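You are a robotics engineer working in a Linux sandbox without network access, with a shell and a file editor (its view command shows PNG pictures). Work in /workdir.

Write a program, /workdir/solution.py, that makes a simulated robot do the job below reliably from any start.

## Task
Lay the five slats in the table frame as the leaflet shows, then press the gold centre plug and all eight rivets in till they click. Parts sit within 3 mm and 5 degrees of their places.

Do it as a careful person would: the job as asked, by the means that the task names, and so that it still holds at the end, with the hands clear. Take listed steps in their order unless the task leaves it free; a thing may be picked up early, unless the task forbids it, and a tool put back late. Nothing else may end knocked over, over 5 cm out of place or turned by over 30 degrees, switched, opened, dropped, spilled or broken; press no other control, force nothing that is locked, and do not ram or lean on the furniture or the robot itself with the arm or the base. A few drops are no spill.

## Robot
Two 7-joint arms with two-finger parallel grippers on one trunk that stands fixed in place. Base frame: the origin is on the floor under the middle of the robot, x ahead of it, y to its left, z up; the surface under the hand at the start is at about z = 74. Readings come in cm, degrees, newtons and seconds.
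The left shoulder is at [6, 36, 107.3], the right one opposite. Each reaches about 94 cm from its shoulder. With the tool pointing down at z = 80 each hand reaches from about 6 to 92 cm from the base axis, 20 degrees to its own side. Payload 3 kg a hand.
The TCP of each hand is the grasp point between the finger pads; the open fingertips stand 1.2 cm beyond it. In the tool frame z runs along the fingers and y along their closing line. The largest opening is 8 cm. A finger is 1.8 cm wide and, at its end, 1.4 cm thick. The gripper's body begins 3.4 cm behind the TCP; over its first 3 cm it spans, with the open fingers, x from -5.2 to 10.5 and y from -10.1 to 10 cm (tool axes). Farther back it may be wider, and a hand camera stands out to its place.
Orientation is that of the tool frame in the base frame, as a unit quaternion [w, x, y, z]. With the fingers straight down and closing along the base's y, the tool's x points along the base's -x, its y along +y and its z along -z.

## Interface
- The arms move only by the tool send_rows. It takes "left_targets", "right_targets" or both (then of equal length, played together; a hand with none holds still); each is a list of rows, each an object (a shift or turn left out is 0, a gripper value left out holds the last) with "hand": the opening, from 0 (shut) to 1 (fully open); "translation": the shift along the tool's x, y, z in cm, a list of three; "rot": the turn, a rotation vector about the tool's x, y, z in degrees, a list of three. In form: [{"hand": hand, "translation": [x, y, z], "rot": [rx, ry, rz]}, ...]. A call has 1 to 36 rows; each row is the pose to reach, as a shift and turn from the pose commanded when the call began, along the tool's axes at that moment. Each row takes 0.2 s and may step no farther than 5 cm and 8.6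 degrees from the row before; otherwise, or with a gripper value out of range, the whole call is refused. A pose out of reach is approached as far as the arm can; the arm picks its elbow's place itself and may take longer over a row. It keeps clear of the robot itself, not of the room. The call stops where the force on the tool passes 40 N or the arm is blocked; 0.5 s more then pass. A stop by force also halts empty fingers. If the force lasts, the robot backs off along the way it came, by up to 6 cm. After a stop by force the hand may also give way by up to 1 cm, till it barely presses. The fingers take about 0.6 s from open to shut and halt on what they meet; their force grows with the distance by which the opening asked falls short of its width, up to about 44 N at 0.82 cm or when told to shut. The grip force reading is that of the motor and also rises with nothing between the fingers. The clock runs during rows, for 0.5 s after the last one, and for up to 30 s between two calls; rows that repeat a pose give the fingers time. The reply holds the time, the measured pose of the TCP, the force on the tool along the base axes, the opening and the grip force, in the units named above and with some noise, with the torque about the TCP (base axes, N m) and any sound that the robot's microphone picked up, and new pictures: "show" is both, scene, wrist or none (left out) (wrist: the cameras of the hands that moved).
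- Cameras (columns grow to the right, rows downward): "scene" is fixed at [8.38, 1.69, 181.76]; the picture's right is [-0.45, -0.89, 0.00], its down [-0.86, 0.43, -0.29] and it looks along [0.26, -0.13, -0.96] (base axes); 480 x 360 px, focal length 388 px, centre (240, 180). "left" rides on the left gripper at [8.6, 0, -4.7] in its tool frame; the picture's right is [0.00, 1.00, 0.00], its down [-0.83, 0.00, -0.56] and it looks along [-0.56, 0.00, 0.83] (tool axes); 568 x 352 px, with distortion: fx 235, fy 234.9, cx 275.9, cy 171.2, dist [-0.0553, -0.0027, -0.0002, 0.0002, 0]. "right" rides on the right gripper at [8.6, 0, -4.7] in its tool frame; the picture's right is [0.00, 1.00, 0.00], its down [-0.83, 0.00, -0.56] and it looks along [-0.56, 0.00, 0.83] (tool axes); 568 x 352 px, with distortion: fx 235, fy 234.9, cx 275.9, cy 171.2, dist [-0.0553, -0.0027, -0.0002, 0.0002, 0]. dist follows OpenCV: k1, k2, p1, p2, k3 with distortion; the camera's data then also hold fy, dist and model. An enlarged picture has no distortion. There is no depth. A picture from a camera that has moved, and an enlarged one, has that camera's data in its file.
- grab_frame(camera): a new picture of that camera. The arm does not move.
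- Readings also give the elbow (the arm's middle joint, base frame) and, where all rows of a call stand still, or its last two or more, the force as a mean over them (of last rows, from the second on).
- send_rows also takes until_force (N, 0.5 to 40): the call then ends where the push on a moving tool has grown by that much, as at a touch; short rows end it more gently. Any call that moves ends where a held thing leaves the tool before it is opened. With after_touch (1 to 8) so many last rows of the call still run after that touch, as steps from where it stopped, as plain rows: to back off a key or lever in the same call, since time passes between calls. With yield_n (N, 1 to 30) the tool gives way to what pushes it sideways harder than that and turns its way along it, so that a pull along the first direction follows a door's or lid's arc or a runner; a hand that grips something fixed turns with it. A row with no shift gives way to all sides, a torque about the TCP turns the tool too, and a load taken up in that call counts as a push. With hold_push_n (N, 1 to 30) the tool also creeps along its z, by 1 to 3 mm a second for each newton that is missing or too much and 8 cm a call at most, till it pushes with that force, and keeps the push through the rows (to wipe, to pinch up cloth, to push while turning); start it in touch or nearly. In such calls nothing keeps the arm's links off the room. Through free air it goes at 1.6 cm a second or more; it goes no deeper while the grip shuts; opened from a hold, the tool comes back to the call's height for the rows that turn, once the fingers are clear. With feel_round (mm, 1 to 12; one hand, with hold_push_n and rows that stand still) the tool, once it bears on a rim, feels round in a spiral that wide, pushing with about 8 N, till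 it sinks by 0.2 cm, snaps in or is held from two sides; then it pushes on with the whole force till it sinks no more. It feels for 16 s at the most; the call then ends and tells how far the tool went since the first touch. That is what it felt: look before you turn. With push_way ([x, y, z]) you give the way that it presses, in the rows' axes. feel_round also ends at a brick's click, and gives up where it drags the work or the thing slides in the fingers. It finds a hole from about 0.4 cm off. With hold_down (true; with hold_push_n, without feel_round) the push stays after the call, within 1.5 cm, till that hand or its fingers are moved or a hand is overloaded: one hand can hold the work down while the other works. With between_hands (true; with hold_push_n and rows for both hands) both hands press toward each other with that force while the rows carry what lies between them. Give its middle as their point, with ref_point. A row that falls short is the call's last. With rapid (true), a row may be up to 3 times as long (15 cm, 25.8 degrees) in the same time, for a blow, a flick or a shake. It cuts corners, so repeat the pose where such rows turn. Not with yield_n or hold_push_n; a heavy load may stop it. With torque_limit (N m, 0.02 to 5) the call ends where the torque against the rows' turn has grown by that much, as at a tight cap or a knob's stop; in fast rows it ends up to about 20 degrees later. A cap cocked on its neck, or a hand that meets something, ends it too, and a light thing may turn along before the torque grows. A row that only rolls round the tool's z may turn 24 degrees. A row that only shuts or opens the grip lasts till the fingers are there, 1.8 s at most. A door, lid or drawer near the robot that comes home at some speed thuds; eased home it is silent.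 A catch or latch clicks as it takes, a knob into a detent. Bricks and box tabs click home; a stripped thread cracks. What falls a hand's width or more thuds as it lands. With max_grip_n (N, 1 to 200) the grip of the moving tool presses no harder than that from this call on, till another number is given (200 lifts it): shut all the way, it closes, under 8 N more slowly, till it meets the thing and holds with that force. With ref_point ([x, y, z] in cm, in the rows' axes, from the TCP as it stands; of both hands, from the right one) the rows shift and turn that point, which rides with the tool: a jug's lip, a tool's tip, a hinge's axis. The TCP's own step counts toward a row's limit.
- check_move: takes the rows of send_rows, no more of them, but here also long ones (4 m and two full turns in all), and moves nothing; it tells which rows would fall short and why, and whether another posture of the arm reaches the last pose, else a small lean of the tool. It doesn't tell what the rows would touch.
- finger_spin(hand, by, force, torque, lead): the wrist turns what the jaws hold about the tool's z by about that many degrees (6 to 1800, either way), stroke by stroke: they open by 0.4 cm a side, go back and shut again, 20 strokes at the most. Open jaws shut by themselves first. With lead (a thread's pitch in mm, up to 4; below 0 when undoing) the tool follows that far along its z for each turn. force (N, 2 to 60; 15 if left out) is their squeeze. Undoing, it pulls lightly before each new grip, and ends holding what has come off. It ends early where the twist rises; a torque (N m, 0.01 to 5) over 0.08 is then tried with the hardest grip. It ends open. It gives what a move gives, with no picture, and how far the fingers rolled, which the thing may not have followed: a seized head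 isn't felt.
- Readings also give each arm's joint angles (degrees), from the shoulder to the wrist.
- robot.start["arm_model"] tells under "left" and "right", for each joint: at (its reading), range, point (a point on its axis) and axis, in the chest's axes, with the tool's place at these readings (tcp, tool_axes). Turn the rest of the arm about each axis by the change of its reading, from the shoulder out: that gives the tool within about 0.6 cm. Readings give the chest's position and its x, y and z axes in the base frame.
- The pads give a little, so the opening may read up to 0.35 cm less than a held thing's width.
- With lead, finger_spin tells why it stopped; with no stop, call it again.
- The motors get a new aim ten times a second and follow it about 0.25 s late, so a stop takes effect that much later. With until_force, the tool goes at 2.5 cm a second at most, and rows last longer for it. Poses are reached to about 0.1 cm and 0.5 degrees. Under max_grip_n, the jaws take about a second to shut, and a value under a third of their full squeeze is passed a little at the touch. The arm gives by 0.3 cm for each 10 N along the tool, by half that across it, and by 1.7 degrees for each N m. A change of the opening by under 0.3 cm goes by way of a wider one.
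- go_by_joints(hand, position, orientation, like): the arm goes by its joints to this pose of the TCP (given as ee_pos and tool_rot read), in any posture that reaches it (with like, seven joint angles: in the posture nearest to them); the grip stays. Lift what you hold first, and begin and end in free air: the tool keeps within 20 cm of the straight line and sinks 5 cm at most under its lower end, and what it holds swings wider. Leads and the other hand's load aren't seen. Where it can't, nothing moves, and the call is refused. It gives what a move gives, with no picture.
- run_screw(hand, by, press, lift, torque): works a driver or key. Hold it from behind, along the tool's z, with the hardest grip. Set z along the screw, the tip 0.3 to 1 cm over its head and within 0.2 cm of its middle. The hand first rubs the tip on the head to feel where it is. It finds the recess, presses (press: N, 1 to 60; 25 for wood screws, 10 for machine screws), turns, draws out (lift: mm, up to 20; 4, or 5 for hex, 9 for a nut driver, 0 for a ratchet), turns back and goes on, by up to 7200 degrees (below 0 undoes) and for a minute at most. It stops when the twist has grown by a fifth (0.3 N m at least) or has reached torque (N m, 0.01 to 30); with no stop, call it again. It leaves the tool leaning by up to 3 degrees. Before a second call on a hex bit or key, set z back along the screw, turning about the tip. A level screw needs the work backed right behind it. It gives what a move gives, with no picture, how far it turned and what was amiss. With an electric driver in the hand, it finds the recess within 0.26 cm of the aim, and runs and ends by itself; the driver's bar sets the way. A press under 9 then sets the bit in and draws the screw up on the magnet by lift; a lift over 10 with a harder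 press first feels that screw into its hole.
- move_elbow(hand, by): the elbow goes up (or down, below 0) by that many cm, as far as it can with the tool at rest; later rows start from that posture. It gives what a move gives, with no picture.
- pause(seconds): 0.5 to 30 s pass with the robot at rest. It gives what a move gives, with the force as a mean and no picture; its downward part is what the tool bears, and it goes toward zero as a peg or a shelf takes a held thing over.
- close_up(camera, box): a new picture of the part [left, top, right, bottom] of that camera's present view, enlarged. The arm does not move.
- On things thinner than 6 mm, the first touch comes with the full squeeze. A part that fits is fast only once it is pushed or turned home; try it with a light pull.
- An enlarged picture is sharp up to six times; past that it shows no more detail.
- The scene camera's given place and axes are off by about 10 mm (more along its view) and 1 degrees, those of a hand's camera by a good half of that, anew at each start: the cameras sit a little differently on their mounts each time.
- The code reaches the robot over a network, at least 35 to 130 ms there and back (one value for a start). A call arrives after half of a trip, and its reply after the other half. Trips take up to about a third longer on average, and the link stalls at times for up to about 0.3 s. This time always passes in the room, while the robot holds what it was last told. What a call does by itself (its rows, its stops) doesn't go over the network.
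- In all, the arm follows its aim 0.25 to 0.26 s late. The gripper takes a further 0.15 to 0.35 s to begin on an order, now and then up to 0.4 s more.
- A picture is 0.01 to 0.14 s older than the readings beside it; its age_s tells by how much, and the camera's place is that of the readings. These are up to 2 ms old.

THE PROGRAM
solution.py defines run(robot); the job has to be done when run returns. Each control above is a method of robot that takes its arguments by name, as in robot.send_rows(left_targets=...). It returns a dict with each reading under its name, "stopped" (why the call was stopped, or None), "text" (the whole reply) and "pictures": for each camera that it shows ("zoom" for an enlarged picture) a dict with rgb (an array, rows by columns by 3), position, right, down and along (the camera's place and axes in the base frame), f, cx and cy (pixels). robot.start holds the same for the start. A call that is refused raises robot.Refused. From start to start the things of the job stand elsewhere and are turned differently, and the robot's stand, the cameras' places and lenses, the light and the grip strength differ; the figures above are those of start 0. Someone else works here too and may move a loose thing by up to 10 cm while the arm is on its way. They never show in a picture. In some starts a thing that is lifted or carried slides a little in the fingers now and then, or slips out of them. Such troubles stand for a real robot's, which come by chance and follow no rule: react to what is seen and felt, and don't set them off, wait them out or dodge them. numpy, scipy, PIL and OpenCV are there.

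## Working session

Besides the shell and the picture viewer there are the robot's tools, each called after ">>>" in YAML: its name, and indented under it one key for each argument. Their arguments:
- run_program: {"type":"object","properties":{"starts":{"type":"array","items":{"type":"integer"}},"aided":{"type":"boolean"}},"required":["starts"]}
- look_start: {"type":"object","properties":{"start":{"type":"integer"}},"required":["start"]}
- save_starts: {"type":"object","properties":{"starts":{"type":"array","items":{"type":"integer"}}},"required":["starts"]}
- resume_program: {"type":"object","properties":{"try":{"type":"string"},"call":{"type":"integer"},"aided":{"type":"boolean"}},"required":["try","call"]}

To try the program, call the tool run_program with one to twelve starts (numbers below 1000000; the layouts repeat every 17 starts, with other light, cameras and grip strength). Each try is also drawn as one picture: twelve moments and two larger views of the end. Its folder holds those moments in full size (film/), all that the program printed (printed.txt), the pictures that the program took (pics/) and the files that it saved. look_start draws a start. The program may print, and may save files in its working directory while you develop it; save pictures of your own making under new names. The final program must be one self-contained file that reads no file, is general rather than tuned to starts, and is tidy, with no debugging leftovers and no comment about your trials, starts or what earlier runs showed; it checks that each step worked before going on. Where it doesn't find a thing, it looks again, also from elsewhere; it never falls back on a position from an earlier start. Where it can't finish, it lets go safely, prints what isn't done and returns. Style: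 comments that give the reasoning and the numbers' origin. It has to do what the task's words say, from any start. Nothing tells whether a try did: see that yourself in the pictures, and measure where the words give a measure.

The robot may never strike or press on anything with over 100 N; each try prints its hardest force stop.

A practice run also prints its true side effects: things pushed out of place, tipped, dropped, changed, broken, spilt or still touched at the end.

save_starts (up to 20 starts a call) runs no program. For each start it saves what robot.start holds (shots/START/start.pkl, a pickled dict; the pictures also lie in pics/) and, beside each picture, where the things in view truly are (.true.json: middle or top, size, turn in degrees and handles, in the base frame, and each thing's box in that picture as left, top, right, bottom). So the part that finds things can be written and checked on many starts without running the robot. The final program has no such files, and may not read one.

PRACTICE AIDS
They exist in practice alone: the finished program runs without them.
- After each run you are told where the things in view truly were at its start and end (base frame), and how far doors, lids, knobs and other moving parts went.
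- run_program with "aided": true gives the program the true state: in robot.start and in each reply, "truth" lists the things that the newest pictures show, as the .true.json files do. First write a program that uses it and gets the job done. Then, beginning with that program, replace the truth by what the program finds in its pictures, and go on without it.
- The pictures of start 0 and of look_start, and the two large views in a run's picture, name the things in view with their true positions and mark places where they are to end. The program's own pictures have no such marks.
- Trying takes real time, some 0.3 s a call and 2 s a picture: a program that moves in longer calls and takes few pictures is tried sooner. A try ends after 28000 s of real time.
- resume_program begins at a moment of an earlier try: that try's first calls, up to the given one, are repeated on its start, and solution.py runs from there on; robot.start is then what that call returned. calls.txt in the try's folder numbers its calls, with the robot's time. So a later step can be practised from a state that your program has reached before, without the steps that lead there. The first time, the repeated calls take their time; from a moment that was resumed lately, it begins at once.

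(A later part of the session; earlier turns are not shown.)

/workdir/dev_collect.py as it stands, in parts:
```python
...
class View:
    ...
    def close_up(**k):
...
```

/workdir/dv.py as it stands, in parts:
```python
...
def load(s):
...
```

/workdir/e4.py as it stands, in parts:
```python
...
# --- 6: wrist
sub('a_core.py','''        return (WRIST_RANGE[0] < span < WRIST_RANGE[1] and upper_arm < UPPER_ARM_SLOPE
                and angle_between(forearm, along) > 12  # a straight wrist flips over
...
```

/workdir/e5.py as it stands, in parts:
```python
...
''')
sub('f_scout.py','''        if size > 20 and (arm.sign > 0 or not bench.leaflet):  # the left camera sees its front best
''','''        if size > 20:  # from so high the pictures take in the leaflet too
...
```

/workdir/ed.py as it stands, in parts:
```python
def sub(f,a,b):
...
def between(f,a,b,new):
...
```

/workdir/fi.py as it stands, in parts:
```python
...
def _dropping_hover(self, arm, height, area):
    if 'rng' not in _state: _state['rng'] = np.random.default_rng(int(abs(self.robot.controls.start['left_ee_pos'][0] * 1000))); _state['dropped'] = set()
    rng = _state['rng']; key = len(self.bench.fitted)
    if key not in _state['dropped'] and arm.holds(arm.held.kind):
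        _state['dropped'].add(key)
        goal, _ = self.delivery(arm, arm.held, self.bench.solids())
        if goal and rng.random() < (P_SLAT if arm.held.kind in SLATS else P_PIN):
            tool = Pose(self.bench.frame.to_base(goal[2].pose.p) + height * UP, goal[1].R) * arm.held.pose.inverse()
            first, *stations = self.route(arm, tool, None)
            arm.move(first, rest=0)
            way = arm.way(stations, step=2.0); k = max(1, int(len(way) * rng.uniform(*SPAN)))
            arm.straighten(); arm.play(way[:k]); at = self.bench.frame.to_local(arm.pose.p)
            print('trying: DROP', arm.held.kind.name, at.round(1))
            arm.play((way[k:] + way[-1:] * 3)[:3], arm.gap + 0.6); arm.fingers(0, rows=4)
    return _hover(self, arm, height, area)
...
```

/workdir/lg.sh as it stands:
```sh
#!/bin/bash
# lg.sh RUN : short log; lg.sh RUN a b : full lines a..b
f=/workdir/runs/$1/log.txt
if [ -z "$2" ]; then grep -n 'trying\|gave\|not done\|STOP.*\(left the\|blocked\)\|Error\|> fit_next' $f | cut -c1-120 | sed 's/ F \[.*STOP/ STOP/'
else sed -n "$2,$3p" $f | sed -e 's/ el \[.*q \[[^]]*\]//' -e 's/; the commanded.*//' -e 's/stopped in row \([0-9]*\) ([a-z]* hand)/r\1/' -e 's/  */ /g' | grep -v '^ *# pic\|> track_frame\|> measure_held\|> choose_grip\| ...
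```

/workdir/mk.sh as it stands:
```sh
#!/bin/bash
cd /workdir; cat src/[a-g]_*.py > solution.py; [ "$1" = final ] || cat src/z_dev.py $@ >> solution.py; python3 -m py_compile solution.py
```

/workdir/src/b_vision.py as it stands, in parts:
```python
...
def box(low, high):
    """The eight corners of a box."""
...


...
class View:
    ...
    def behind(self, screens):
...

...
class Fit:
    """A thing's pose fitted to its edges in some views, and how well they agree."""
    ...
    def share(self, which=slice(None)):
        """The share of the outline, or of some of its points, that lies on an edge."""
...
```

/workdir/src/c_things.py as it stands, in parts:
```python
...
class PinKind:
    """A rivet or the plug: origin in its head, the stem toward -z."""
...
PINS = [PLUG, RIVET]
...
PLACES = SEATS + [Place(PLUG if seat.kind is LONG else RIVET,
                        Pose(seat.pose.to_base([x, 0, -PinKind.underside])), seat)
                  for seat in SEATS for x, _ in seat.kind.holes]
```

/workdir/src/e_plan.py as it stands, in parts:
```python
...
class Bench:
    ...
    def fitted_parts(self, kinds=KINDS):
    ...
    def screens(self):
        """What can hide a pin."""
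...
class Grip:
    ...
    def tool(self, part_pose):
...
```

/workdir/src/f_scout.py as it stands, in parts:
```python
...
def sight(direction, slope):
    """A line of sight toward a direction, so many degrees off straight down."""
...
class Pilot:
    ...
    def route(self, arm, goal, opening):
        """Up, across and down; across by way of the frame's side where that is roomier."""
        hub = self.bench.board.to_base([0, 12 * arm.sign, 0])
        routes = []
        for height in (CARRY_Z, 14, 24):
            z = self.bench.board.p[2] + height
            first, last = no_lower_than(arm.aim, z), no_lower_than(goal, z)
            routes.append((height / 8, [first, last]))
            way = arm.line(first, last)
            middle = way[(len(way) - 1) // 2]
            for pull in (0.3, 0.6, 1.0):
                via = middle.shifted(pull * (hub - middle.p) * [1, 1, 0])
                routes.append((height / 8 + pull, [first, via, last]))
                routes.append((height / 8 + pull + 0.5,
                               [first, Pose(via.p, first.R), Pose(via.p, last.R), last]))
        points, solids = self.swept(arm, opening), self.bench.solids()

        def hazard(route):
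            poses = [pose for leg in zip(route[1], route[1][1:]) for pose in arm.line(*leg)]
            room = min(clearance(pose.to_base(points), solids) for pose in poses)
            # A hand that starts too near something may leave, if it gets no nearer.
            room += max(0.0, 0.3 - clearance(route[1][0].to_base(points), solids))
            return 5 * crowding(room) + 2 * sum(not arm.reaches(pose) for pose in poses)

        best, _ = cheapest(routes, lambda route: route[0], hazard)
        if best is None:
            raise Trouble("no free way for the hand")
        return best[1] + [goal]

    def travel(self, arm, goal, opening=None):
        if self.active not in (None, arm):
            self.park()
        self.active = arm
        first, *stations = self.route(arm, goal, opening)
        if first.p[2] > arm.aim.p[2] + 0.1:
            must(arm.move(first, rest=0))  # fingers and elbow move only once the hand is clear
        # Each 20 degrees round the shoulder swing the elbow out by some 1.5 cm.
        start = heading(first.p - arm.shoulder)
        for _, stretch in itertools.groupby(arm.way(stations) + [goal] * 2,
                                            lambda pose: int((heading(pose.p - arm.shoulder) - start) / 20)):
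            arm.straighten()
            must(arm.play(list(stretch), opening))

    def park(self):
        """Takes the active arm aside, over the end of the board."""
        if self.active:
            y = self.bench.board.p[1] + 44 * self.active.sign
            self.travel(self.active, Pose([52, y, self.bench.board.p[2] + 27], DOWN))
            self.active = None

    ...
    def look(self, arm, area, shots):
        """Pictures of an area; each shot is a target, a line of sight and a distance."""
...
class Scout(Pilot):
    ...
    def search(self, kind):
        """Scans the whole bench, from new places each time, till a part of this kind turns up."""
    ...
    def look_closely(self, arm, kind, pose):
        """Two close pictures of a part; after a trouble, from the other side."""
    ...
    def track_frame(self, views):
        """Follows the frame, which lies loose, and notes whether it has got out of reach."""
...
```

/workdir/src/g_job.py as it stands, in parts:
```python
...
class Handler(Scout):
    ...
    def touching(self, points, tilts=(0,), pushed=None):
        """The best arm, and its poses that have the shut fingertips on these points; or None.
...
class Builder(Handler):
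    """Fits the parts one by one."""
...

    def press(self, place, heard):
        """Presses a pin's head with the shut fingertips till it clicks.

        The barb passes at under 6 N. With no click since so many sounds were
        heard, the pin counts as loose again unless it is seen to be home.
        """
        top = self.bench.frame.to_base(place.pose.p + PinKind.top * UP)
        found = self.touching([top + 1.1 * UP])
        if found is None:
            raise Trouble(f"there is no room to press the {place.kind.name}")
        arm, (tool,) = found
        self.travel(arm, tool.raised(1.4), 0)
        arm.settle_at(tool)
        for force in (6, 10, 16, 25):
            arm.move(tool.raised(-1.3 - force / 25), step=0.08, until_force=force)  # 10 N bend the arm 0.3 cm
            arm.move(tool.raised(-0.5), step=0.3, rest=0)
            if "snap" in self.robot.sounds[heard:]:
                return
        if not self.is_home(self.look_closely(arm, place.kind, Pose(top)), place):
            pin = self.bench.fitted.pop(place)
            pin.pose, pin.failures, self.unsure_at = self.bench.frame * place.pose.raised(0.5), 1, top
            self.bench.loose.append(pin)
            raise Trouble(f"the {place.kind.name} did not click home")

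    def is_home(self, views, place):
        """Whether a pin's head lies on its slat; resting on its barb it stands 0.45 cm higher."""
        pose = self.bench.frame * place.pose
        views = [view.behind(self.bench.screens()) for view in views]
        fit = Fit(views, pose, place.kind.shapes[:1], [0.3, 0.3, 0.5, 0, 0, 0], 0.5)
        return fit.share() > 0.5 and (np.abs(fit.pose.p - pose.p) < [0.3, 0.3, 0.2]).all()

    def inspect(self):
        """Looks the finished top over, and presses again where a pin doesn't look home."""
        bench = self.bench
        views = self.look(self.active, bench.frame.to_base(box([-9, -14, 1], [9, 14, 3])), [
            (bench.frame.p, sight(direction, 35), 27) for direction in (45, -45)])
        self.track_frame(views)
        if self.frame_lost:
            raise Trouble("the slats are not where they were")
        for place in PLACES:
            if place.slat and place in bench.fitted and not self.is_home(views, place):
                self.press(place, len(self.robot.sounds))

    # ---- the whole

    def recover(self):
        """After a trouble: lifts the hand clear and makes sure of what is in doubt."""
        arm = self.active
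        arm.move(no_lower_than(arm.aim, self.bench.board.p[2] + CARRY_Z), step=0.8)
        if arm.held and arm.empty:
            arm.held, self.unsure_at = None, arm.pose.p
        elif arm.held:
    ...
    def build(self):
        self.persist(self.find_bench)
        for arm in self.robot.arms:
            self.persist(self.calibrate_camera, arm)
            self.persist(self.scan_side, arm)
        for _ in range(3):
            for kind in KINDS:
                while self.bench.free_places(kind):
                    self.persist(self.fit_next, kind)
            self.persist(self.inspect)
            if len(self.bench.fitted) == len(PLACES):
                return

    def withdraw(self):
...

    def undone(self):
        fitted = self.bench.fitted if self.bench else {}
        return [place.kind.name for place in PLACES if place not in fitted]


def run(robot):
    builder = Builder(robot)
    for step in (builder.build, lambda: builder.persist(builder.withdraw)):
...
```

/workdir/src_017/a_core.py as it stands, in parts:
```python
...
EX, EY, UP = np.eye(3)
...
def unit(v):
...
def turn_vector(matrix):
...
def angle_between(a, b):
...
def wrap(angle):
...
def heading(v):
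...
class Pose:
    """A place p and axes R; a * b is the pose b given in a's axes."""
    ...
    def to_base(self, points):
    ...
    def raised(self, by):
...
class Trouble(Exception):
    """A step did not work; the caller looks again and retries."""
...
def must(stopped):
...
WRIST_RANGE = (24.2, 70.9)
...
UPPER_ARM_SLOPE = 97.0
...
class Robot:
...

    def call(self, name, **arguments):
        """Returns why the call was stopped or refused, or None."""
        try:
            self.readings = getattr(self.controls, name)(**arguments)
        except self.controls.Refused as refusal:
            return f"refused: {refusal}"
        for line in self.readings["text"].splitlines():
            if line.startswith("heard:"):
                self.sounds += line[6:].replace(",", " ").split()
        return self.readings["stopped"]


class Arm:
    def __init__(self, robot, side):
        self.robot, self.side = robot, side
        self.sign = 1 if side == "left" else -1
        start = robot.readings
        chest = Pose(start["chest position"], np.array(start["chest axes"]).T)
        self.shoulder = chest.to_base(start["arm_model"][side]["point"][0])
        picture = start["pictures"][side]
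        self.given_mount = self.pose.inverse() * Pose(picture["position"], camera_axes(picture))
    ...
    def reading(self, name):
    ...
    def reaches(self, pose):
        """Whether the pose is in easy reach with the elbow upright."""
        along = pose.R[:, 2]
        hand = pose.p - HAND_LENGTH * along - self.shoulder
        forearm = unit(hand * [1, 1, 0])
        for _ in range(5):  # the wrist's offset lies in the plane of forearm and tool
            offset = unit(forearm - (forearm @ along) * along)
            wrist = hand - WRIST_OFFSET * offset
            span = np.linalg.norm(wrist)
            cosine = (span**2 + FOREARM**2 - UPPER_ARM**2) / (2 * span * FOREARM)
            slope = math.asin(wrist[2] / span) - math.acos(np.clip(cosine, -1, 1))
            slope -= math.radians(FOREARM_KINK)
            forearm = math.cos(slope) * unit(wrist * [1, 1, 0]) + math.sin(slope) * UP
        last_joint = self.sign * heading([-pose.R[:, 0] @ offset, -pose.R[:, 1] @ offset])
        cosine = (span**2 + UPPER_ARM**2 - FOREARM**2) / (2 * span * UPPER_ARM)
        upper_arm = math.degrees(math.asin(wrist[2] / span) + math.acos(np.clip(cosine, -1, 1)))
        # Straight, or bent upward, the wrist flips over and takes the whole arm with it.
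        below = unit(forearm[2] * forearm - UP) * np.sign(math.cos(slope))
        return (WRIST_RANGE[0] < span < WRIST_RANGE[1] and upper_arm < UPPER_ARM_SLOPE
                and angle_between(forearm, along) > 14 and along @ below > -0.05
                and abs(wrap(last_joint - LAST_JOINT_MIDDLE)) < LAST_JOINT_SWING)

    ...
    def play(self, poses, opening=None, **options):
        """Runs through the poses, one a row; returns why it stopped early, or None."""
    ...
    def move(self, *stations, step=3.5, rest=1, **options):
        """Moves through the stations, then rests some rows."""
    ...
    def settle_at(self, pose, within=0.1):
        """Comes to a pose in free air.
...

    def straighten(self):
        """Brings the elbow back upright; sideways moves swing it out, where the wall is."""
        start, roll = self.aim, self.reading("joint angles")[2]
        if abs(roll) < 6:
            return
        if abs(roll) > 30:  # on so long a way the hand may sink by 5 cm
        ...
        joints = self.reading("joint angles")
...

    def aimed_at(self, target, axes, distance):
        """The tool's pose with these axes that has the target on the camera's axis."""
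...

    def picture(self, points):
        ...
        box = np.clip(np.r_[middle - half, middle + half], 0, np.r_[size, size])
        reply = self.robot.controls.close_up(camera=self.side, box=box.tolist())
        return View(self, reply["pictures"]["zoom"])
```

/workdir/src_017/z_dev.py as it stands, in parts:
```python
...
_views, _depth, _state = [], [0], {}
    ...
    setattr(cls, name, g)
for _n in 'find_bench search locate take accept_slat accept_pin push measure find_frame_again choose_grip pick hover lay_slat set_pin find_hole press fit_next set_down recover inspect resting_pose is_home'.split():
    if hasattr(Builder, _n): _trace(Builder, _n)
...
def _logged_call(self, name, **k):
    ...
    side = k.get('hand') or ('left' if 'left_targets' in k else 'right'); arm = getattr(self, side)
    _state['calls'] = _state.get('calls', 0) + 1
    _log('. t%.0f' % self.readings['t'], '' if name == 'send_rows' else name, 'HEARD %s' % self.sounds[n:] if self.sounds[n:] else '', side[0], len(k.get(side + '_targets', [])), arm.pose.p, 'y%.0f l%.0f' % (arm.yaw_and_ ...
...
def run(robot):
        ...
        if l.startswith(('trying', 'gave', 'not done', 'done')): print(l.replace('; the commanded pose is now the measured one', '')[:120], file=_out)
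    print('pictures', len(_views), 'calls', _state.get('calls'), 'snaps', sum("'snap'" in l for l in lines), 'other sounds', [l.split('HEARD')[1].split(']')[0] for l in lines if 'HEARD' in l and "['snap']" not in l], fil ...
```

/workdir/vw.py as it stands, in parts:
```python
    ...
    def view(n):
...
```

```bash
cd /workdir && W=140 ./lg.sh 017_start12 1024 1041; grep -n "< calibrate_camera\|< track_frame" runs/017_start12/log.txt | tail -2 | cut -c1-100; tail -12 runs/017_start12/log.txt | cut -c1-170; cat runs/017_start12/printed.txt | tail -20 | cut -c1-200; grep -l "barb" *.py src*/*.py
```

```text
> fit_next rivet
 > locate rivet
 . t1051 r 2 [61.1 -2.49 86.5 ] y0 l0 F [0.3 0.2 0.3] gap 0.00 
 . t1054 r 9 [ 62.74 -17.35 91.3 ] y-30 l15 F [0.3 0.2 0.2] gap 7.97 
 . t1055 go_by_joints r 0 [ 62.77 -17.31 91.35] y-30 l15 F [0. 0.2 0.2] gap 7.97 
 . t1058 r 9 [ 60.89 -19.73 91.57] y1 l7 F [-0.3 0.1 -0.3] gap 7.97 
 > measure [v109, v110] rivet P[ 61.16 -18.98 80.44] y0.0 l0.0
 < measure <rivet P[ 61.16 -18.98 80.41] y0.0 l0.0 q0.96 f0> cpu 1.5
 < locate [<rivet P[ 61.16 -18.98 80.41] y0.0 l0.0 q0.93 f1>, [v109, v110]] cpu 2.3
 > accept_pin <rivet P[ 61.16 -18.98 80.41] y0.0 l0.0 q0.93 f1>
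 > press Place[ 5.2 -11. 1.8] 4
 . t1062 r 5 [ 61.13 -18.94 84.44] y-0 l0 F [ 0. -0.2 -0.5] gap 0.00 
 . t1063 r 3 [ 61.09 -18.98 83.02] y-0 l0 F [ 1. -0.8 0.2] gap 0.00 
 . t1067 HEARD ['snap'] r 22 [ 61.1 -18.98 82.06] y-0 l0 F [-0.8 -0.2 1. ] gap 0.00 uf6 STOP r17: the force on the tool changed by as much a
 . t1068 r 2 [ 61.06 -19.02 82.52] y-0 l0 F [1.5 0.3 0. ] gap 0.00 
 < accept_pin True cpu 0.3
998:  < track_frame None P[55.97 -8.01 78.46] y-0.2 l0.0 cpu 0.3
1434: < track_frame None P[56.04 -8.   78.46] y-0.2 l0.0 cpu 0.3
 > is_home [v146, v147] Place[  5.2 -11.    1.8]
  ~ fit 151 is_home [v146, v147] n 118 share 1.00 1.00 d [0.02 0.01 0.12] [0. 0. 0.]
 < is_home True  cpu 0.1
 > is_home [v146, v147] Place[ -5.2 -11.    1.8]
  ~ fit 152 is_home [v146, v147] n 119 share 1.00 1.00 d [ 0.02 -0.01  0.11] [0. 0. 0.]
 < is_home True  cpu 0.1
. t1541 go_by_joints  l 0 [50.85 -3.43 96.8 ] y-45 l0 F [ 0.2  0.6 -0.5] gap 7.97 el [ 18.  25. 136.] q [ 42  15   0 115   0  50  -4]  
. t1543   l 7 [ 51.5   17.96 101.51] y-21 l0 F [-0.3  0.8 -0.9] gap 7.97 el [ 11.  35. 140.] q [ 31  -6  -9 135  -1  51   2]  
. t1545 go_by_joints  l 0 [ 51.51  17.88 101.48] y-21 l0 F [-0.2 -0.9  0.1] gap 7.97 el [ 11.  34. 140.] q [ 22  -6   0 134   0  51   1]  
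. t1546   l 5 [ 51.89  34.39 105.16] y-2 l0 F [ 0.4  0.5 -0.5] gap 7.97 el [  7.  37. 140.] q [  7 -14  -5 137  -1  57   1]  
. t1548   l 4 [ 52.03  36.02 105.5 ] y0 l0 F [ 0.6 -0.1  0. ] gap 7.97 el [  6.  37. 140.] q [  6 -14  -6 136  -2  58   1]  
done: all slats laid, all pins home
trying: DROP long slat [-0.   8.3  8. ]
trying again: the long slat is no longer square in the fingers
trying again: stopped in row 10 (left hand): the arm was blocked
trying: DROP short slat [  0.  -11.9   8. ]
trying again: the short slat is no longer square in the fingers
trying: DROP rivet [  5.1 -11.    8. ]
trying again: the rivet is no longer square in the fingers
trying: DROP rivet [ -6.2 -17.7   7.9]
trying again: the rivet is no longer square in the fingers
trying again: the rivet had to be moved for a better grip
trying again: the hole in the short slat is not where it was
trying: DROP rivet [ 2.2 16.9  8. ]
trying again: the rivet is no longer square in the fingers
trying: DROP rivet [-5.8 22.1  8. ]
trying again: the rivet is no longer square in the fingers
trying again: the rivet had to be moved for a better grip
done: all slats laid, all pins home
pictures 148 calls 592 snaps 9 other sounds [" ['pop'"]
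solution.py
src/g_job.py
src_015/g_job.py
src_016/g_job.py
src_017/g_job.py
```

```bash
cd /workdir && cat > solution.py <<'EOF'
import numpy as np
def run(robot):
    def heard(r): return [l for l in r['text'].splitlines() if l.startswith('heard')]
    for side,park,pts in (('left',[52,36,105],[(5.2,11),(-5.2,11),(5.2,5.5),(-5.2,5.5),(0,0)]),('right',[52,-50,105],[(5.2,-5.5),(-5.2,-5.5),(5.2,-11),(-5.2,-11)])):
        key=side+'_targets'
        robot.send_rows(**{key:[{'hand':0}]*4})
        for x,y in pts:
            r=robot.go_by_joints(hand=side,position=[56.04+x,-8+y,92],orientation=[0,0,1,0])
            robot.send_rows(**{key:[{'translation':[0,0,z]} for z in (3,6,9,9)]})
            for f in (6,12):
                r=robot.send_rows(**{key:[{'translation':[0,0,.08*k]} for k in range(1,24)]},until_force=f)
                print(x,y,f,r[side+'_ee_pos'],heard(r))
                robot.send_rows(**{key:[{'translation':[0,0,-.5]},{'translation':[0,0,-1]}]})
            robot.send_rows(**{key:[{'translation':[0,0,-z]} for z in (3,6,9)]})
        robot.go_by_joints(hand=side,position=park,orientation=[0,0,1,0])
EOF
```

```text
(no output)
```

>>> resume_program:
  try: "017_start12"
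  call: 740
  aided: true

```text
start 12: the program ran to its end; ended at 1695 s after 67 calls; force stops 1, the hardest at 40 N; side effects: none; picture: runs/018_start12/film.png
truly, at the start (base frame, cm): long teak slat middle [56.0, 12.2, 75.8], turned -90.0 degrees; middling teak slat middle [56.0, 19.2, 75.8], turned 90.0 degrees; middling teak slat middle [56.0, -28.2, 75.8], turned -90.0 degrees; short teak slat middle [71.4, 39.1, 75.5], turned 14.0 degrees; short teak slat middle [56.0, -35.2, 75.8], turned -90.0 degrees; black push rivet middle [49.5, 38.8, 75.5], turned 4.0 degrees; black push rivet middle [42.1, 31.7, 76.6], turned -45.0 degrees; black push rivet middle [58.4, 38.3, 75.5], turned 113.0 degrees; black push rivet middle [49.2, 26.8, 76.6], turned -84.0 degrees; black push rivet middle [46.8, -46.3, 76.6], turned -149.0 degrees; black push rivet middle [58.4, -49.6, 76.6], turned 108.0 degrees; black push rivet middle [51.4, -55.7, 75.5], turned -32.0 degrees; black push rivet middle [70.5, -41.3, 76.6], turned 84.0 degrees; gold centre plug middle [63.1, -52.0, 75.5], turned 93.0 degrees; side table frame middle [56.0, -8.0, 77.1], turned -90.0 degrees; table job board middle [56.0, -8.0, 75.7], turned -90.0 degrees
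truly, at the end (base frame, cm): long teak slat middle [56.0, -8.0, 79.2], turned -90.0 degrees; middling teak slat middle [56.1, -2.5, 79.2], turned 90.0 degrees; middling teak slat middle [56.1, -13.5, 79.2], turned -90.0 degrees; short teak slat middle [56.0, 3.1, 79.2], turned 90.0 degrees; short teak slat middle [56.2, -18.9, 79.2], turned -90.0 degrees; black push rivet middle [51.6, -2.1, 80.5], turned 6.0 degrees; black push rivet middle [50.8, 3.1, 79.3], turned -45.0 degrees; black push rivet middle [50.8, -13.4, 79.3], turned 112.0 degrees; black push rivet middle [60.3, 7.4, 75.7], turned -92.0 degrees; black push rivet middle [49.2, -22.0, 75.7], turned -162.0 degrees; black push rivet middle [61.2, -2.4, 79.3], turned 121.0 degrees; black push rivet middle [61.2, -13.4, 79.3], turned -36.0 degrees; black push rivet middle [74.6, -22.9, 74.9], turned 86.0 degrees; gold centre plug middle [56.0, -7.9, 79.3], turned 93.0 degrees
5.2 11 6 [61.24, 2.99, 81.19] []
5.2 11 12 [61.25, 2.97, 81.12] []
-5.2 11 6 [50.82, 2.96, 82.06] []
-5.2 11 12 [50.83, 3.01, 82.05] []
5.2 5.5 6 [61.28, -2.51, 82.04] []
5.2 5.5 12 [61.27, -2.52, 82.06] []
-5.2 5.5 6 [50.95, -2.47, 82.54] []
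-5.2 5.5 12 [50.96, -2.47, 82.52] []
0 0 6 [56.09, -8.05, 82.04] []
0 0 12 [56.05, -8.02, 82.06] []
5.2 -5.5 6 [61.21, -13.54, 82.06] []
5.2 -5.5 12 [61.23, -13.49, 82.07] []
-5.2 -5.5 6 [50.81, -13.5, 82.04] []
-5.2 -5.5 12 [50.85, -13.5, 82.05] []
5.2 -11 6 [61.28, -19.03, 81.18] []
5.2 -11 12 [61.22, -19.03, 81.12] []
-5.2 -11 6 [50.89, -19.02, 81.24] []
-5.2 -11 12 [50.82, -19.02, 81.14] []
```

```bash
cd /workdir && python3 t33.py | cut -c1-190 | head -22
```

```text
10 017_start16 1353 [61. -3.] [66.  9. 83.] -75 [ 34.  48. 119.] [ -36   61   61  117   36    6 -114]  (array([66.,  9., 92.]), '-76', np.float64(64.0))
10 017_start16 1354 [61. -3.] [66.  9. 83.] -75 [ 34.  48. 119.] [ -36   61   61  117   36    6 -114]  (array([66.,  9., 83.]), '-75', np.float64(61.0))
10 017_start16 1356 [61. -3.] [66.  9. 83.] -75 [ 34.  48. 119.] [ -36   61   61  117   36    5 -114]  (array([66.,  9., 83.]), '-75', np.float64(60.0))
10 017_start16 1357 [61. -3.] [66.  9. 83.] -75 [ 34.  48. 119.] [ -36   61   60  117   36    5 -114]  (array([66.,  9., 83.]), '-75', np.float64(61.0))
10 017_start16 1358 [61. -3.] [66.  9. 83.] -76 [ 34.  48. 119.] [ -36   61   60  117   35    6 -114]  (array([66.,  9., 83.]), '-75', np.float64(60.0))
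10 017_start16 1359 [61. -3.] [66.  9. 83.] -76 [ 34.  48. 119.] [ -36   61   60  117   35    6 -114]  (array([66.,  9., 83.]), '-76', np.float64(60.0))
10 017_start16 1362 [61. -3.] [66.  9. 82.] -76 [ 35.  48. 118.] [ -35   63   60  116   35    5 -114]  (array([66.,  9., 82.]), '-76', np.float64(60.0))
10 017_start16 1364 [61. -3.] [66.  9. 81.] -76 [ 35.  48. 118.] [ -35   63   59  116   34    5 -114]  (array([66.,  9., 81.]), '-76', np.float64(60.0))
11 017_start16 1343 [61. -3.] [66.  9. 92.] -76 [ 31.  47. 126.] [ -39   48   64  119   38   15 -106]  (array([67., 19., 86.]), '-77', np.float64(6.0))
11 017_start16 1355 [61. -3.] [66.  9. 83.] -75 [ 34.  47. 119.] [ -36   61   60  117   36    5 -114]  (array([66.,  9., 83.]), '-75', np.float64(61.0))
11 017_start16 1360 [61. -3.] [66.  9. 83.] -76 [ 34.  47. 119.] [ -36   61   60  117   35    6 -114]  (array([66.,  9., 83.]), '-76', np.float64(60.0))
11 017_start16 1361 [61. -3.] [66.  9. 82.] -76 [ 35.  47. 118.] [ -35   63   60  116   35    5 -114]  (array([66.,  9., 83.]), '-76', np.float64(60.0))
11 017_start16 1363 [61. -3.] [66.  9. 81.] -76 [ 35.  47. 118.] [ -35   64   60  116   34    5 -115]  (array([66.,  9., 82.]), '-76', np.float64(60.0))
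11 017_start16 1365 [61. -3.] [66.  9. 84.] -76 [ 34.  47. 120.] [ -36   60   60  117   35    6 -112]  (array([66.,  9., 81.]), '-76', np.float64(59.0))
11 017_start16 1367 [61. -3.] [66.  9. 86.] -76 [ 33.  47. 122.] [ -37   56   62  118   35    8 -110]  (array([66.,  9., 84.]), '-76', np.float64(60.0))
11 013_start0 538 [46. -8.] [ 50.  25. 104.] 3 [  8.  42. 139.] [ 50 -18 -35 139 -12  56  26] BLOCKED (array([ 40., -21.,  96.]), '15', np.float64(-16.0))
11 013_start0 542 [46. -8.] [ 50.  25. 104.] 3 [  8.  42. 139.] [ 50 -18 -35 139 -12  56  26]  (array([ 50.,  25., 104.]), '3', np.float64(-35.0))
12 017_start12 384 [56. -8.] [70. 38. 88.] -67 [ 29.  41. 130.] [-17  32  16 106  -7  44 -66] BLOCKED (array([63., 39., 93.]), '-15', np.float64(6.0))
12 017_start12 390 [56. -8.] [70. 38. 88.] -67 [ 29.  41. 130.] [-17  32  16 106  -7  44 -66]  (array([70., 38., 88.]), '-67', np.float64(16.0))
12 017_start12 410 [56. -8.] [72. 38. 81.] -76 [ 32.  41. 126.] [-12  41  11 101  -4  39 -77]  (array([65., 37., 94.]), '15', np.float64(-4.0))
12 016_start12 875 [56. -8.] [72. 38. 81.] -76 [ 32.  41. 126.] [-13  41  12 101  -5  40 -77]  (array([63., 39., 93.]), '-15', np.float64(2.0))
12 016_start12 877 [56. -8.] [72. 38. 78.] -76 [ 33.  41. 125.] [-13  44  11 100  -5  38 -77]  (array([72., 38., 81.]), '-76', np.float64(12.0))
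```

```bash
cd /workdir && python3 -c "
import pickle;s=pickle.load(open('shots/16/start.pkl','rb'));m=s['arm_model']['left'];print(m['range'])"; sed -n 1336,1345p runs/017_start16/log.txt | sed 's/  */ /g; s/F \[[^]]*\]//' | cut -c1-150; python3 - <<'EOF'
import re,glob,numpy as np
Q=[]
for f in glob.glob('/workdir/runs/01[5-7]_start*/log.txt'):
    for l in open(f):
        m=re.search(r' ([lr]) \d+ \[.* l(\d+) F .* q \[(.*?)\]',l)
        if m: Q.append([m[1]=='l',int(m[2])]+[int(x) for x in m[3].split()])
Q=np.array(Q); print(len(Q))
for k,n in enumerate('lean q1 q2 q3 q4 q5 q6 q7'.split()): print(n,np.percentile(Q[Q[:,0]==1,k+1],[0,.5,5,50,95,99.5,100]))
EOF
```

```text
[[-164.0, 164.0], [-99.0, 99.0], [-164.0, 164.0], [6.0, 174.0], [-164.0, 164.0], [-33.0, 179.0], [-209.0, 119.0]]
 . t1288 l 3 [66.99 18.56 78.38] y-77 l21  gap 2.84 el [ 33. 28. 124.] q [ 16 45 4 95 -26 55 -40] 
 . t1290 l 10 [66.99 18.52 76.89] y-77 l21  gap 2.84 el [ 33. 28. 123.] q [ 16 46 4 95 -26 54 -40] uf4 
 . t1292 l 5 [66.99 18.52 76.89] y-77 l21  gap 1.25 el [ 33. 28. 123.] q [ 16 46 4 95 -26 54 -40] 
 . t1294 l 5 [67.02 18.59 79.49] y-77 l21  gap 1.24 el [ 32. 28. 125.] q [ 16 43 4 96 -25 56 -41] 
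 > set_pin left
 > hover left 4.70 [1.50, 2.50, 1.50]
 . t1296 l 4 [66.99 18.57 86.44] y-77 l21  gap 1.24 el [ 30. 28. 128.] q [ 16 36 6 97 -24 61 -43] 
 . t1299 l 15 [66. 8.88 91.87] y-76 l55  gap 1.24 el [ 31. 47. 126.] q [ -39 48 64 119 38 15 -106] 
 # picture 133 f211
 > measure_held left v133
10959
lean [ 0.    0.    0.    7.   30.   52.35 55.  ]
q1 [-42.   -29.47 -12.    16.    46.    68.   122.  ]
q2 [-61.   -19.   -14.    18.    39.    53.47  64.  ]
q3 [-77.   -26.47 -11.     1.    12.    45.   107.  ]
q4 [ 60.  69.  94. 128. 151. 162. 166.]
q5 [-77.   -58.   -17.    -1.    14.    88.47 164.  ]
q6 [  5.    10.53  19.    41.    80.    97.   107.  ]
q7 [-198.  -156.   -48.7   21.    81.   105.   112. ]
```

```bash
cd /workdir && python3 - <<'EOF'
from ed import *
sub('a_core.py','''        # Straight, or bent upward, the wrist flips over and takes the whole arm with it.
        below = unit(forearm[2] * forearm - UP) * np.sign(math.cos(slope))
        return (WRIST_RANGE[0] < span < WRIST_RANGE[1] and upper_arm < UPPER_ARM_SLOPE
                and angle_between(forearm, along) > 14 and along @ below > -0.05
''','''        # Straight, or bent far sideways, the wrist flips over and takes the elbow with it.
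        below = (forearm[2] * forearm - UP) * np.sign(math.cos(slope))
        sideways = angle_between(along - (along @ forearm) * forearm, below)
        return (WRIST_RANGE[0] < span < WRIST_RANGE[1] and upper_arm < UPPER_ARM_SLOPE
                and angle_between(forearm, along) > 14 and sideways < 70
''')
between('a_core.py','    def straighten(self):','    def aimed_at','''    def elbow_swing(self, start, end):
        """How far, in cm, the arm may swing its elbow out of upright between two near poses."""
        round_shoulder = abs(wrap(heading(end.p - self.shoulder) - heading(start.p - self.shoulder)))
        turned = np.linalg.norm(turn_vector(start.R.T @ end.R))
        leaning = math.hypot(*end.R[:2, 2]) * math.dist(start.p[:2], end.p[:2])
        return 0.075 * round_shoulder + 0.04 * turned + 0.15 * leaning

    def straighten(self):
        """Brings the elbow back upright, or a little inward on the side of the wall."""
        start, joints = self.aim, self.reading("joint angles")
        roll = joints[2] + (7 if self.side == "left" and joints[1] > 15 else 0)
        if abs(roll) < 5:
            return
        if abs(roll) > 30:  # on so long a way the hand may sink by 5 cm
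            must(self.move(start.raised(8), rest=0))
            joints = self.reading("joint angles")
        # The nearest posture is a compromise with the other joints and goes 0.7 of the way.
        joints[:3] += roll / 0.7 * np.array([math.cos(math.radians(joints[1])), 0, -1])
        x, y, z, w = Rotation.from_matrix(self.aim.R).as_quat()
        if self.robot.call("go_by_joints", hand=self.side, position=self.aim.p.tolist(),
                           orientation=[w, x, y, z], like=joints.tolist()):
            self.aim = self.pose
        if abs(roll) > 30:
            must(self.move(start, rest=0))

''')
between('f_scout.py','''        first, *stations = self.route(arm, goal, opening)''','    def park','''        first, *across = self.route(arm, goal, opening)
        if first.p[2] > arm.aim.p[2] + 0.1:
            must(arm.move(first, rest=0))  # fingers and elbow move only once the hand is clear
        # The elbow has some 4 cm to spare at the wall, so it is put right after every 2 cm.
        way = arm.way(across)
        swung = np.cumsum([arm.elbow_swing(*step) for step in zip([arm.aim, *way], way)])
        for number in np.unique(swung // 2):
            arm.straighten()
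            must(arm.play([way[row] for row in np.flatnonzero(swung // 2 == number)], opening))
        arm.straighten()
        must(arm.move(goal, rest=2, opening=opening))

''')
sub('f_scout.py','return best[1] + [goal]','return best[1]')
sub('f_scout.py','''"""Up, across and down; across by way of the frame's side where that is roomier."""''',
'''"""Up, and across to above the goal; by way of the frame's side where that is roomier."""''')
EOF
sed -i 's/first, \*stations = self.route(arm, tool, None)/first, *stations = self.route(arm, tool, None) + [tool]/' fi.py
timeout 570 python3 t21.py 0 40 2 | cut -c1-170
```

```text
0 s0 plug hole [0.0, 0.0] at [4.0, -21.0] h15: DIRECT r pitch 30 lean 42 yaw 23 t11
1 s1 rivet hole [-5.2, -5.499999999999999] at [14.0, -32.0] h-18: DIRECT r pitch -55 lean 24 yaw 162 t4
2 s2 rivet hole [5.2, -11.0] at [-6.0, 28.0] h33: DIRECT l pitch 35 lean 44 yaw 33 t6
3 s4 rivet hole [5.2, -11.0] at [-8.0, 27.0] h-150: rough(90)->[-0.0, 26.0] h-120 DIRECT l pitch 35 lean 44 yaw -120 t7
4 s5 rivet hole [5.2, 11.0] at [-10.0, 33.0] h-164: rough(86)->[0.0, 26.0] h1 DIRECT l pitch 35 lean 44 yaw 1 t6
5 s6 plug hole [0.0, 0.0] at [10.0, 28.0] h-174: DIRECT l pitch -55 lean 20 yaw 0 t4
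6 s8 rivet hole [-5.2, -5.499999999999999] at [16.0, 12.0] h-117: rough(112)->[8.0, 26.0] h3 DIRECT l pitch 45 lean 34 yaw 3 t15
7 s9 rivet hole [-5.2, -11.0] at [13.0, 25.0] h81: DIRECT l pitch 30 lean 49 yaw 81 t6
8 s10 rivet hole [5.2, 11.0] at [16.0, -16.0] h-76: rough(162)->[-0.0, -26.0] h-1 DIRECT r pitch 35 lean 44 yaw -1 t11
9 s11 rivet hole [-5.2, -5.499999999999999] at [-6.0, 18.0] h108: rough(88)->[0.0, 23.0] h-117 rough(93)->[0.0, 26.0] h3 DIRECT l pitch 35 lean 44 yaw 3 t16
10 s12 plug hole [0.0, 0.0] at [15.0, -26.0] h-62: DIRECT r pitch 25 lean 47 yaw -62 t10
11 s13 rivet hole [5.2, 5.5] at [-11.0, 39.0] h25: DIRECT l pitch 55 lean 24 yaw 25 t5
12 s15 rivet hole [-5.2, 11.0] at [14.0, -28.0] h65: rough(86)->[8.0, -26.0] h5 DIRECT r pitch 55 lean 24 yaw 5 t8
13 s16 rivet hole [-5.2, -11.0] at [11.0, 28.0] h94: DIRECT l pitch 35 lean 44 yaw 94 t6
14 s0 rivet hole [5.2, 5.5] at [-4.0, 18.0] h-50: rough(165)->[-0.0, 26.0] h-20 DIRECT l pitch 55 lean 24 yaw -20 t13
15 s1 plug hole [0.0, 0.0] at [6.0, 28.0] h124: DIRECT l pitch -50 lean 22 yaw -56 t12
16 s2 rivet hole [-5.2, 11.0] at [11.0, -41.0] h-71: DIRECT r pitch 35 lean 44 yaw -71 t8
17 s4 rivet hole [5.2, 11.0] at [4.0, 21.0] h6: rough(12)->[8.0, 26.0] h6 DIRECT l pitch 55 lean 24 yaw 6 t13
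18 s5 rivet hole [-5.2, -11.0] at [7.0, -20.0] h30: rough(11)->[-0.0, -26.0] h-0 DIRECT r pitch 35 lean 44 yaw -0 t9
19 s6 rivet hole [-5.2, 11.0] at [14.0, -20.0] h22: rough(98)->[-0.0, -26.0] h7 DIRECT r pitch 35 lean 44 yaw 7 t14
20 s8 plug hole [0.0, 0.0] at [-6.0, -38.0] h19: rough(19)->[0.0, -23.0] h4 DIRECT r pitch 30 lean 42 yaw 12 t19
21 s9 rivet hole [5.2, -5.500000000000001] at [3.0, 19.0] h32: DIRECT l pitch 30 lean 49 yaw 32 t9
22 s10 rivet hole [5.2, -11.0] at [-1.0, 44.0] h-53: rough(126)->[-8.0, 20.0] h7 rough(17)->[0.0, 26.0] h7 DIRECT l pitch 35 lean 44 yaw 7 t17
23 s11 rivet hole [-5.2, 5.5] at [5.0, 32.0] h73: DIRECT l pitch -55 lean 24 yaw -107 t10
24 s12 rivet hole [-5.2, -5.499999999999999] at [-13.0, 22.0] h-65: DIRECT l pitch 30 lean 49 yaw -65 t9
25 s13 plug hole [0.0, 0.0] at [-11.0, -45.0] h78: rough(92)->[0.0, -23.0] h93 DIRECT r pitch 35 lean 37 yaw 93 t21
26 s15 rivet hole [5.2, -11.0] at [-8.0, -39.0] h-103: DIRECT r pitch 30 lean 49 yaw -103 t2
27 s16 rivet hole [-5.2, 5.5] at [14.0, 26.0] h4: DIRECT l pitch -55 lean 24 yaw -176 t3
28 s0 rivet hole [5.2, 11.0] at [12.0, 24.0] h12: rough(88)->[8.0, 26.0] h-3 DIRECT l pitch 55 lean 24 yaw -3 t9
29 s1 rivet hole [-5.2, -11.0] at [14.0, 40.0] h116: DIRECT l pitch -55 lean 24 yaw -64 t5
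30 s2 plug hole [0.0, 0.0] at [3.0, 25.0] h-48: DIRECT l pitch 35 lean 37 yaw -48 t11
31 s4 rivet hole [-5.2, 11.0] at [-14.0, 16.0] h170: DIRECT r pitch 55 lean 24 yaw 170 t4
32 s5 rivet hole [-5.2, -11.0] at [5.0, 30.0] h165: rough(86)->[0.0, 26.0] h0 DIRECT l pitch 35 lean 44 yaw 0 t9
33 s6 rivet hole [-5.2, -11.0] at [2.0, 37.0] h92: DIRECT l pitch -50 lean 29 yaw -88 t7
34 s8 rivet hole [-5.2, 5.5] at [12.0, -23.0] h-126: rough(94)->[8.0, -26.0] h-6 DIRECT r pitch 35 lean 44 yaw -6 t12
35 s9 plug hole [0.0, 0.0] at [14.0, -36.0] h0: DIRECT r pitch -50 lean 21 yaw 180 t9
36 s10 rivet hole [-5.2, -5.499999999999999] at [-3.0, 35.0] h145: rough(85)->[0.0, 23.0] h-5 rough(168)->[0.0, 26.0] h-5 DIRECT l pitch 30 lean 49 yaw -5 t20
37 s11 rivet hole [5.2, 5.5] at [5.0, -39.0] h-107: DIRECT r pitch -55 lean 24 yaw 73 t4
38 s12 rivet hole [5.2, 5.5] at [-8.0, 20.0] h-132: rough(88)->[-0.0, 26.0] h33 DIRECT l pitch 30 lean 49 yaw 33 t10
39 s13 rivet hole [-5.2, -11.0] at [3.0, 26.0] h54: DIRECT l pitch 30 lean 49 yaw 54 t8
```

```bash
cd /workdir && python3 - <<'EOF'
from ed import *
between('a_core.py','''    def call(self, name, **arguments):''','class Arm:','''    def ask(self, name, **arguments):
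        reply = getattr(self.controls, name)(**arguments)
        for line in reply["text"].splitlines():
            if line.startswith("heard:"):
                self.sounds += line[6:].replace(",", " ").split()
        return reply

    def call(self, name, **arguments):
        """Makes a move; returns why it was stopped or refused, or None."""
        try:
            self.readings = self.ask(name, **arguments)
        except self.controls.Refused as refusal:
            return f"refused: {refusal}"
        return self.readings["stopped"]


''')
sub('a_core.py','reply = self.robot.controls.close_up(camera=self.side, box=box.tolist())','reply = self.robot.ask("close_up", camera=self.side, box=box.tolist())')
between('g_job.py','    def press(self, place, heard):','    # ---- the whole','''    def press(self, place, heard):
        """Presses a pin's head with the shut fingertips till it clicks, which takes under 6 N.

        With no click since so many sounds were heard, the pin counts as loose
        again unless it is seen to be down.
        """
        top = self.bench.frame.to_base(place.pose.p + PinKind.top * UP)
        found = self.touching([top + 1.1 * UP])
        if found is None:
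            raise Trouble(f"there is no room to press the {place.kind.name}")
        arm, (tool,) = found
        self.travel(arm, tool.raised(1.4), 0)
        arm.settle_at(tool)
        for force in (6, 12, 20):
            arm.move(tool.raised(-1.3 - force / 25), step=0.08, until_force=force)  # 10 N bend the arm 0.3 cm
            arm.move(tool.raised(-0.5), step=0.3, rest=0)
            if "snap" in self.robot.sounds[heard:]:
                return
        if not self.is_down(self.look_closely(arm, place.kind, Pose(top)), place):
            pin = self.bench.fitted.pop(place)
            pin.pose, pin.failures, self.unsure_at = self.bench.frame * place.pose, 1, top
            self.bench.loose.append(pin)
            raise Trouble(f"the {place.kind.name} did not click home")

    def is_down(self, views, place):
        """Whether a pin's head lies on its slat."""
        pose = self.bench.frame * place.pose
        views = [view.behind(self.bench.screens()) for view in views]
        fit = Fit(views, pose, place.kind.shapes[:1], [0.3, 0.3, 0.5, 0, 0, 0], 0.5)
        return fit.share() > 0.5 and (np.abs(fit.pose.p - pose.p) < [0.3, 0.3, 0.25]).all()

    def unclicked(self):
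        """How many set pins are not fast; they look alike, but snap as they take and pop as they let go."""
        sounds = self.robot.sounds
        return len(self.bench.fitted_parts(PINS)) - sounds.count("snap") + sounds.count("pop")

    def inspect(self):
        """Looks the finished top over, and presses pins again till all are down and fast."""
        bench = self.bench
        views = self.look(self.active, bench.frame.to_base(box([-9, -14, 1], [9, 14, 3])), [
            (bench.frame.p, sight(direction, 35), 27) for direction in (45, -45)])
        self.track_frame(views)
        if self.frame_lost:
            raise Trouble("the slats are not where they were")
        for place in list(bench.fitted):
            if place.slat and (self.unclicked() > 0 or not self.is_down(views, place)):
                self.press(place, len(self.robot.sounds))

''')
sub('g_job.py','''            if len(self.bench.fitted) == len(PLACES):
                return
''','''            if not self.undone():
                return
''')
between('g_job.py','    def undone(self):','def run(robot)','''    def undone(self):
        fitted = self.bench.fitted if self.bench else {}
        missing = [place.kind.name for place in PLACES if place not in fitted]
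        return missing + ["the click of a pin"] * (self.unclicked() if fitted else 0)


''')
sub('z_dev.py','resting_pose is_home','resting_pose is_down')
sub('z_dev.py',"'snaps', sum(\"'snap'\" in l for l in lines),","'snaps', _state['robot'].sounds.count('snap'),")
sub('z_dev.py',"    _state['calls'] =","    _state['robot'] = self; _state['calls'] =")
EOF
grep -n "heard:" -r runs/017_start12/ --include=*.txt | head -3; grep -h "is_home \[" -A1 runs/01[57]*/log.txt | grep "~ fit" | sed 's/.* d \[//; s/\].*//' | python3 -c "
import sys,numpy as np
a=np.array([[float(x) for x in l.split()] for l in sys.stdin]); print(len(a),a.min(0),a.max(0))"
cat >> fi.py <<'EOF'
# once, pretend that a pin has popped, and that it snaps again at the third press
_inspect = Builder.inspect
def _popping_inspect(self):
    if FAKE_POP and 'popped' not in _state and _state['rng'].random() < FAKE_POP:
        _state['popped'] = 0; self.robot.sounds.append('pop'); print('trying: FAKE POP')
    return _inspect(self)
Builder.inspect = _popping_inspect
_press = Builder.press
def _counting_press(self, place, heard):
    _press(self, place, heard)
    if 'popped' in _state:
        _state['popped'] += 1
        if _state['popped'] == 3: self.robot.sounds.append('snap')
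Builder.press = _counting_press
FAKE_POP = 0.4
SPAN = (0.0, 0.7)
EOF
./mk.sh fi.py
```

```text
81 [-0.06 -0.07 -0.06] [0.03 0.04 0.16]
```

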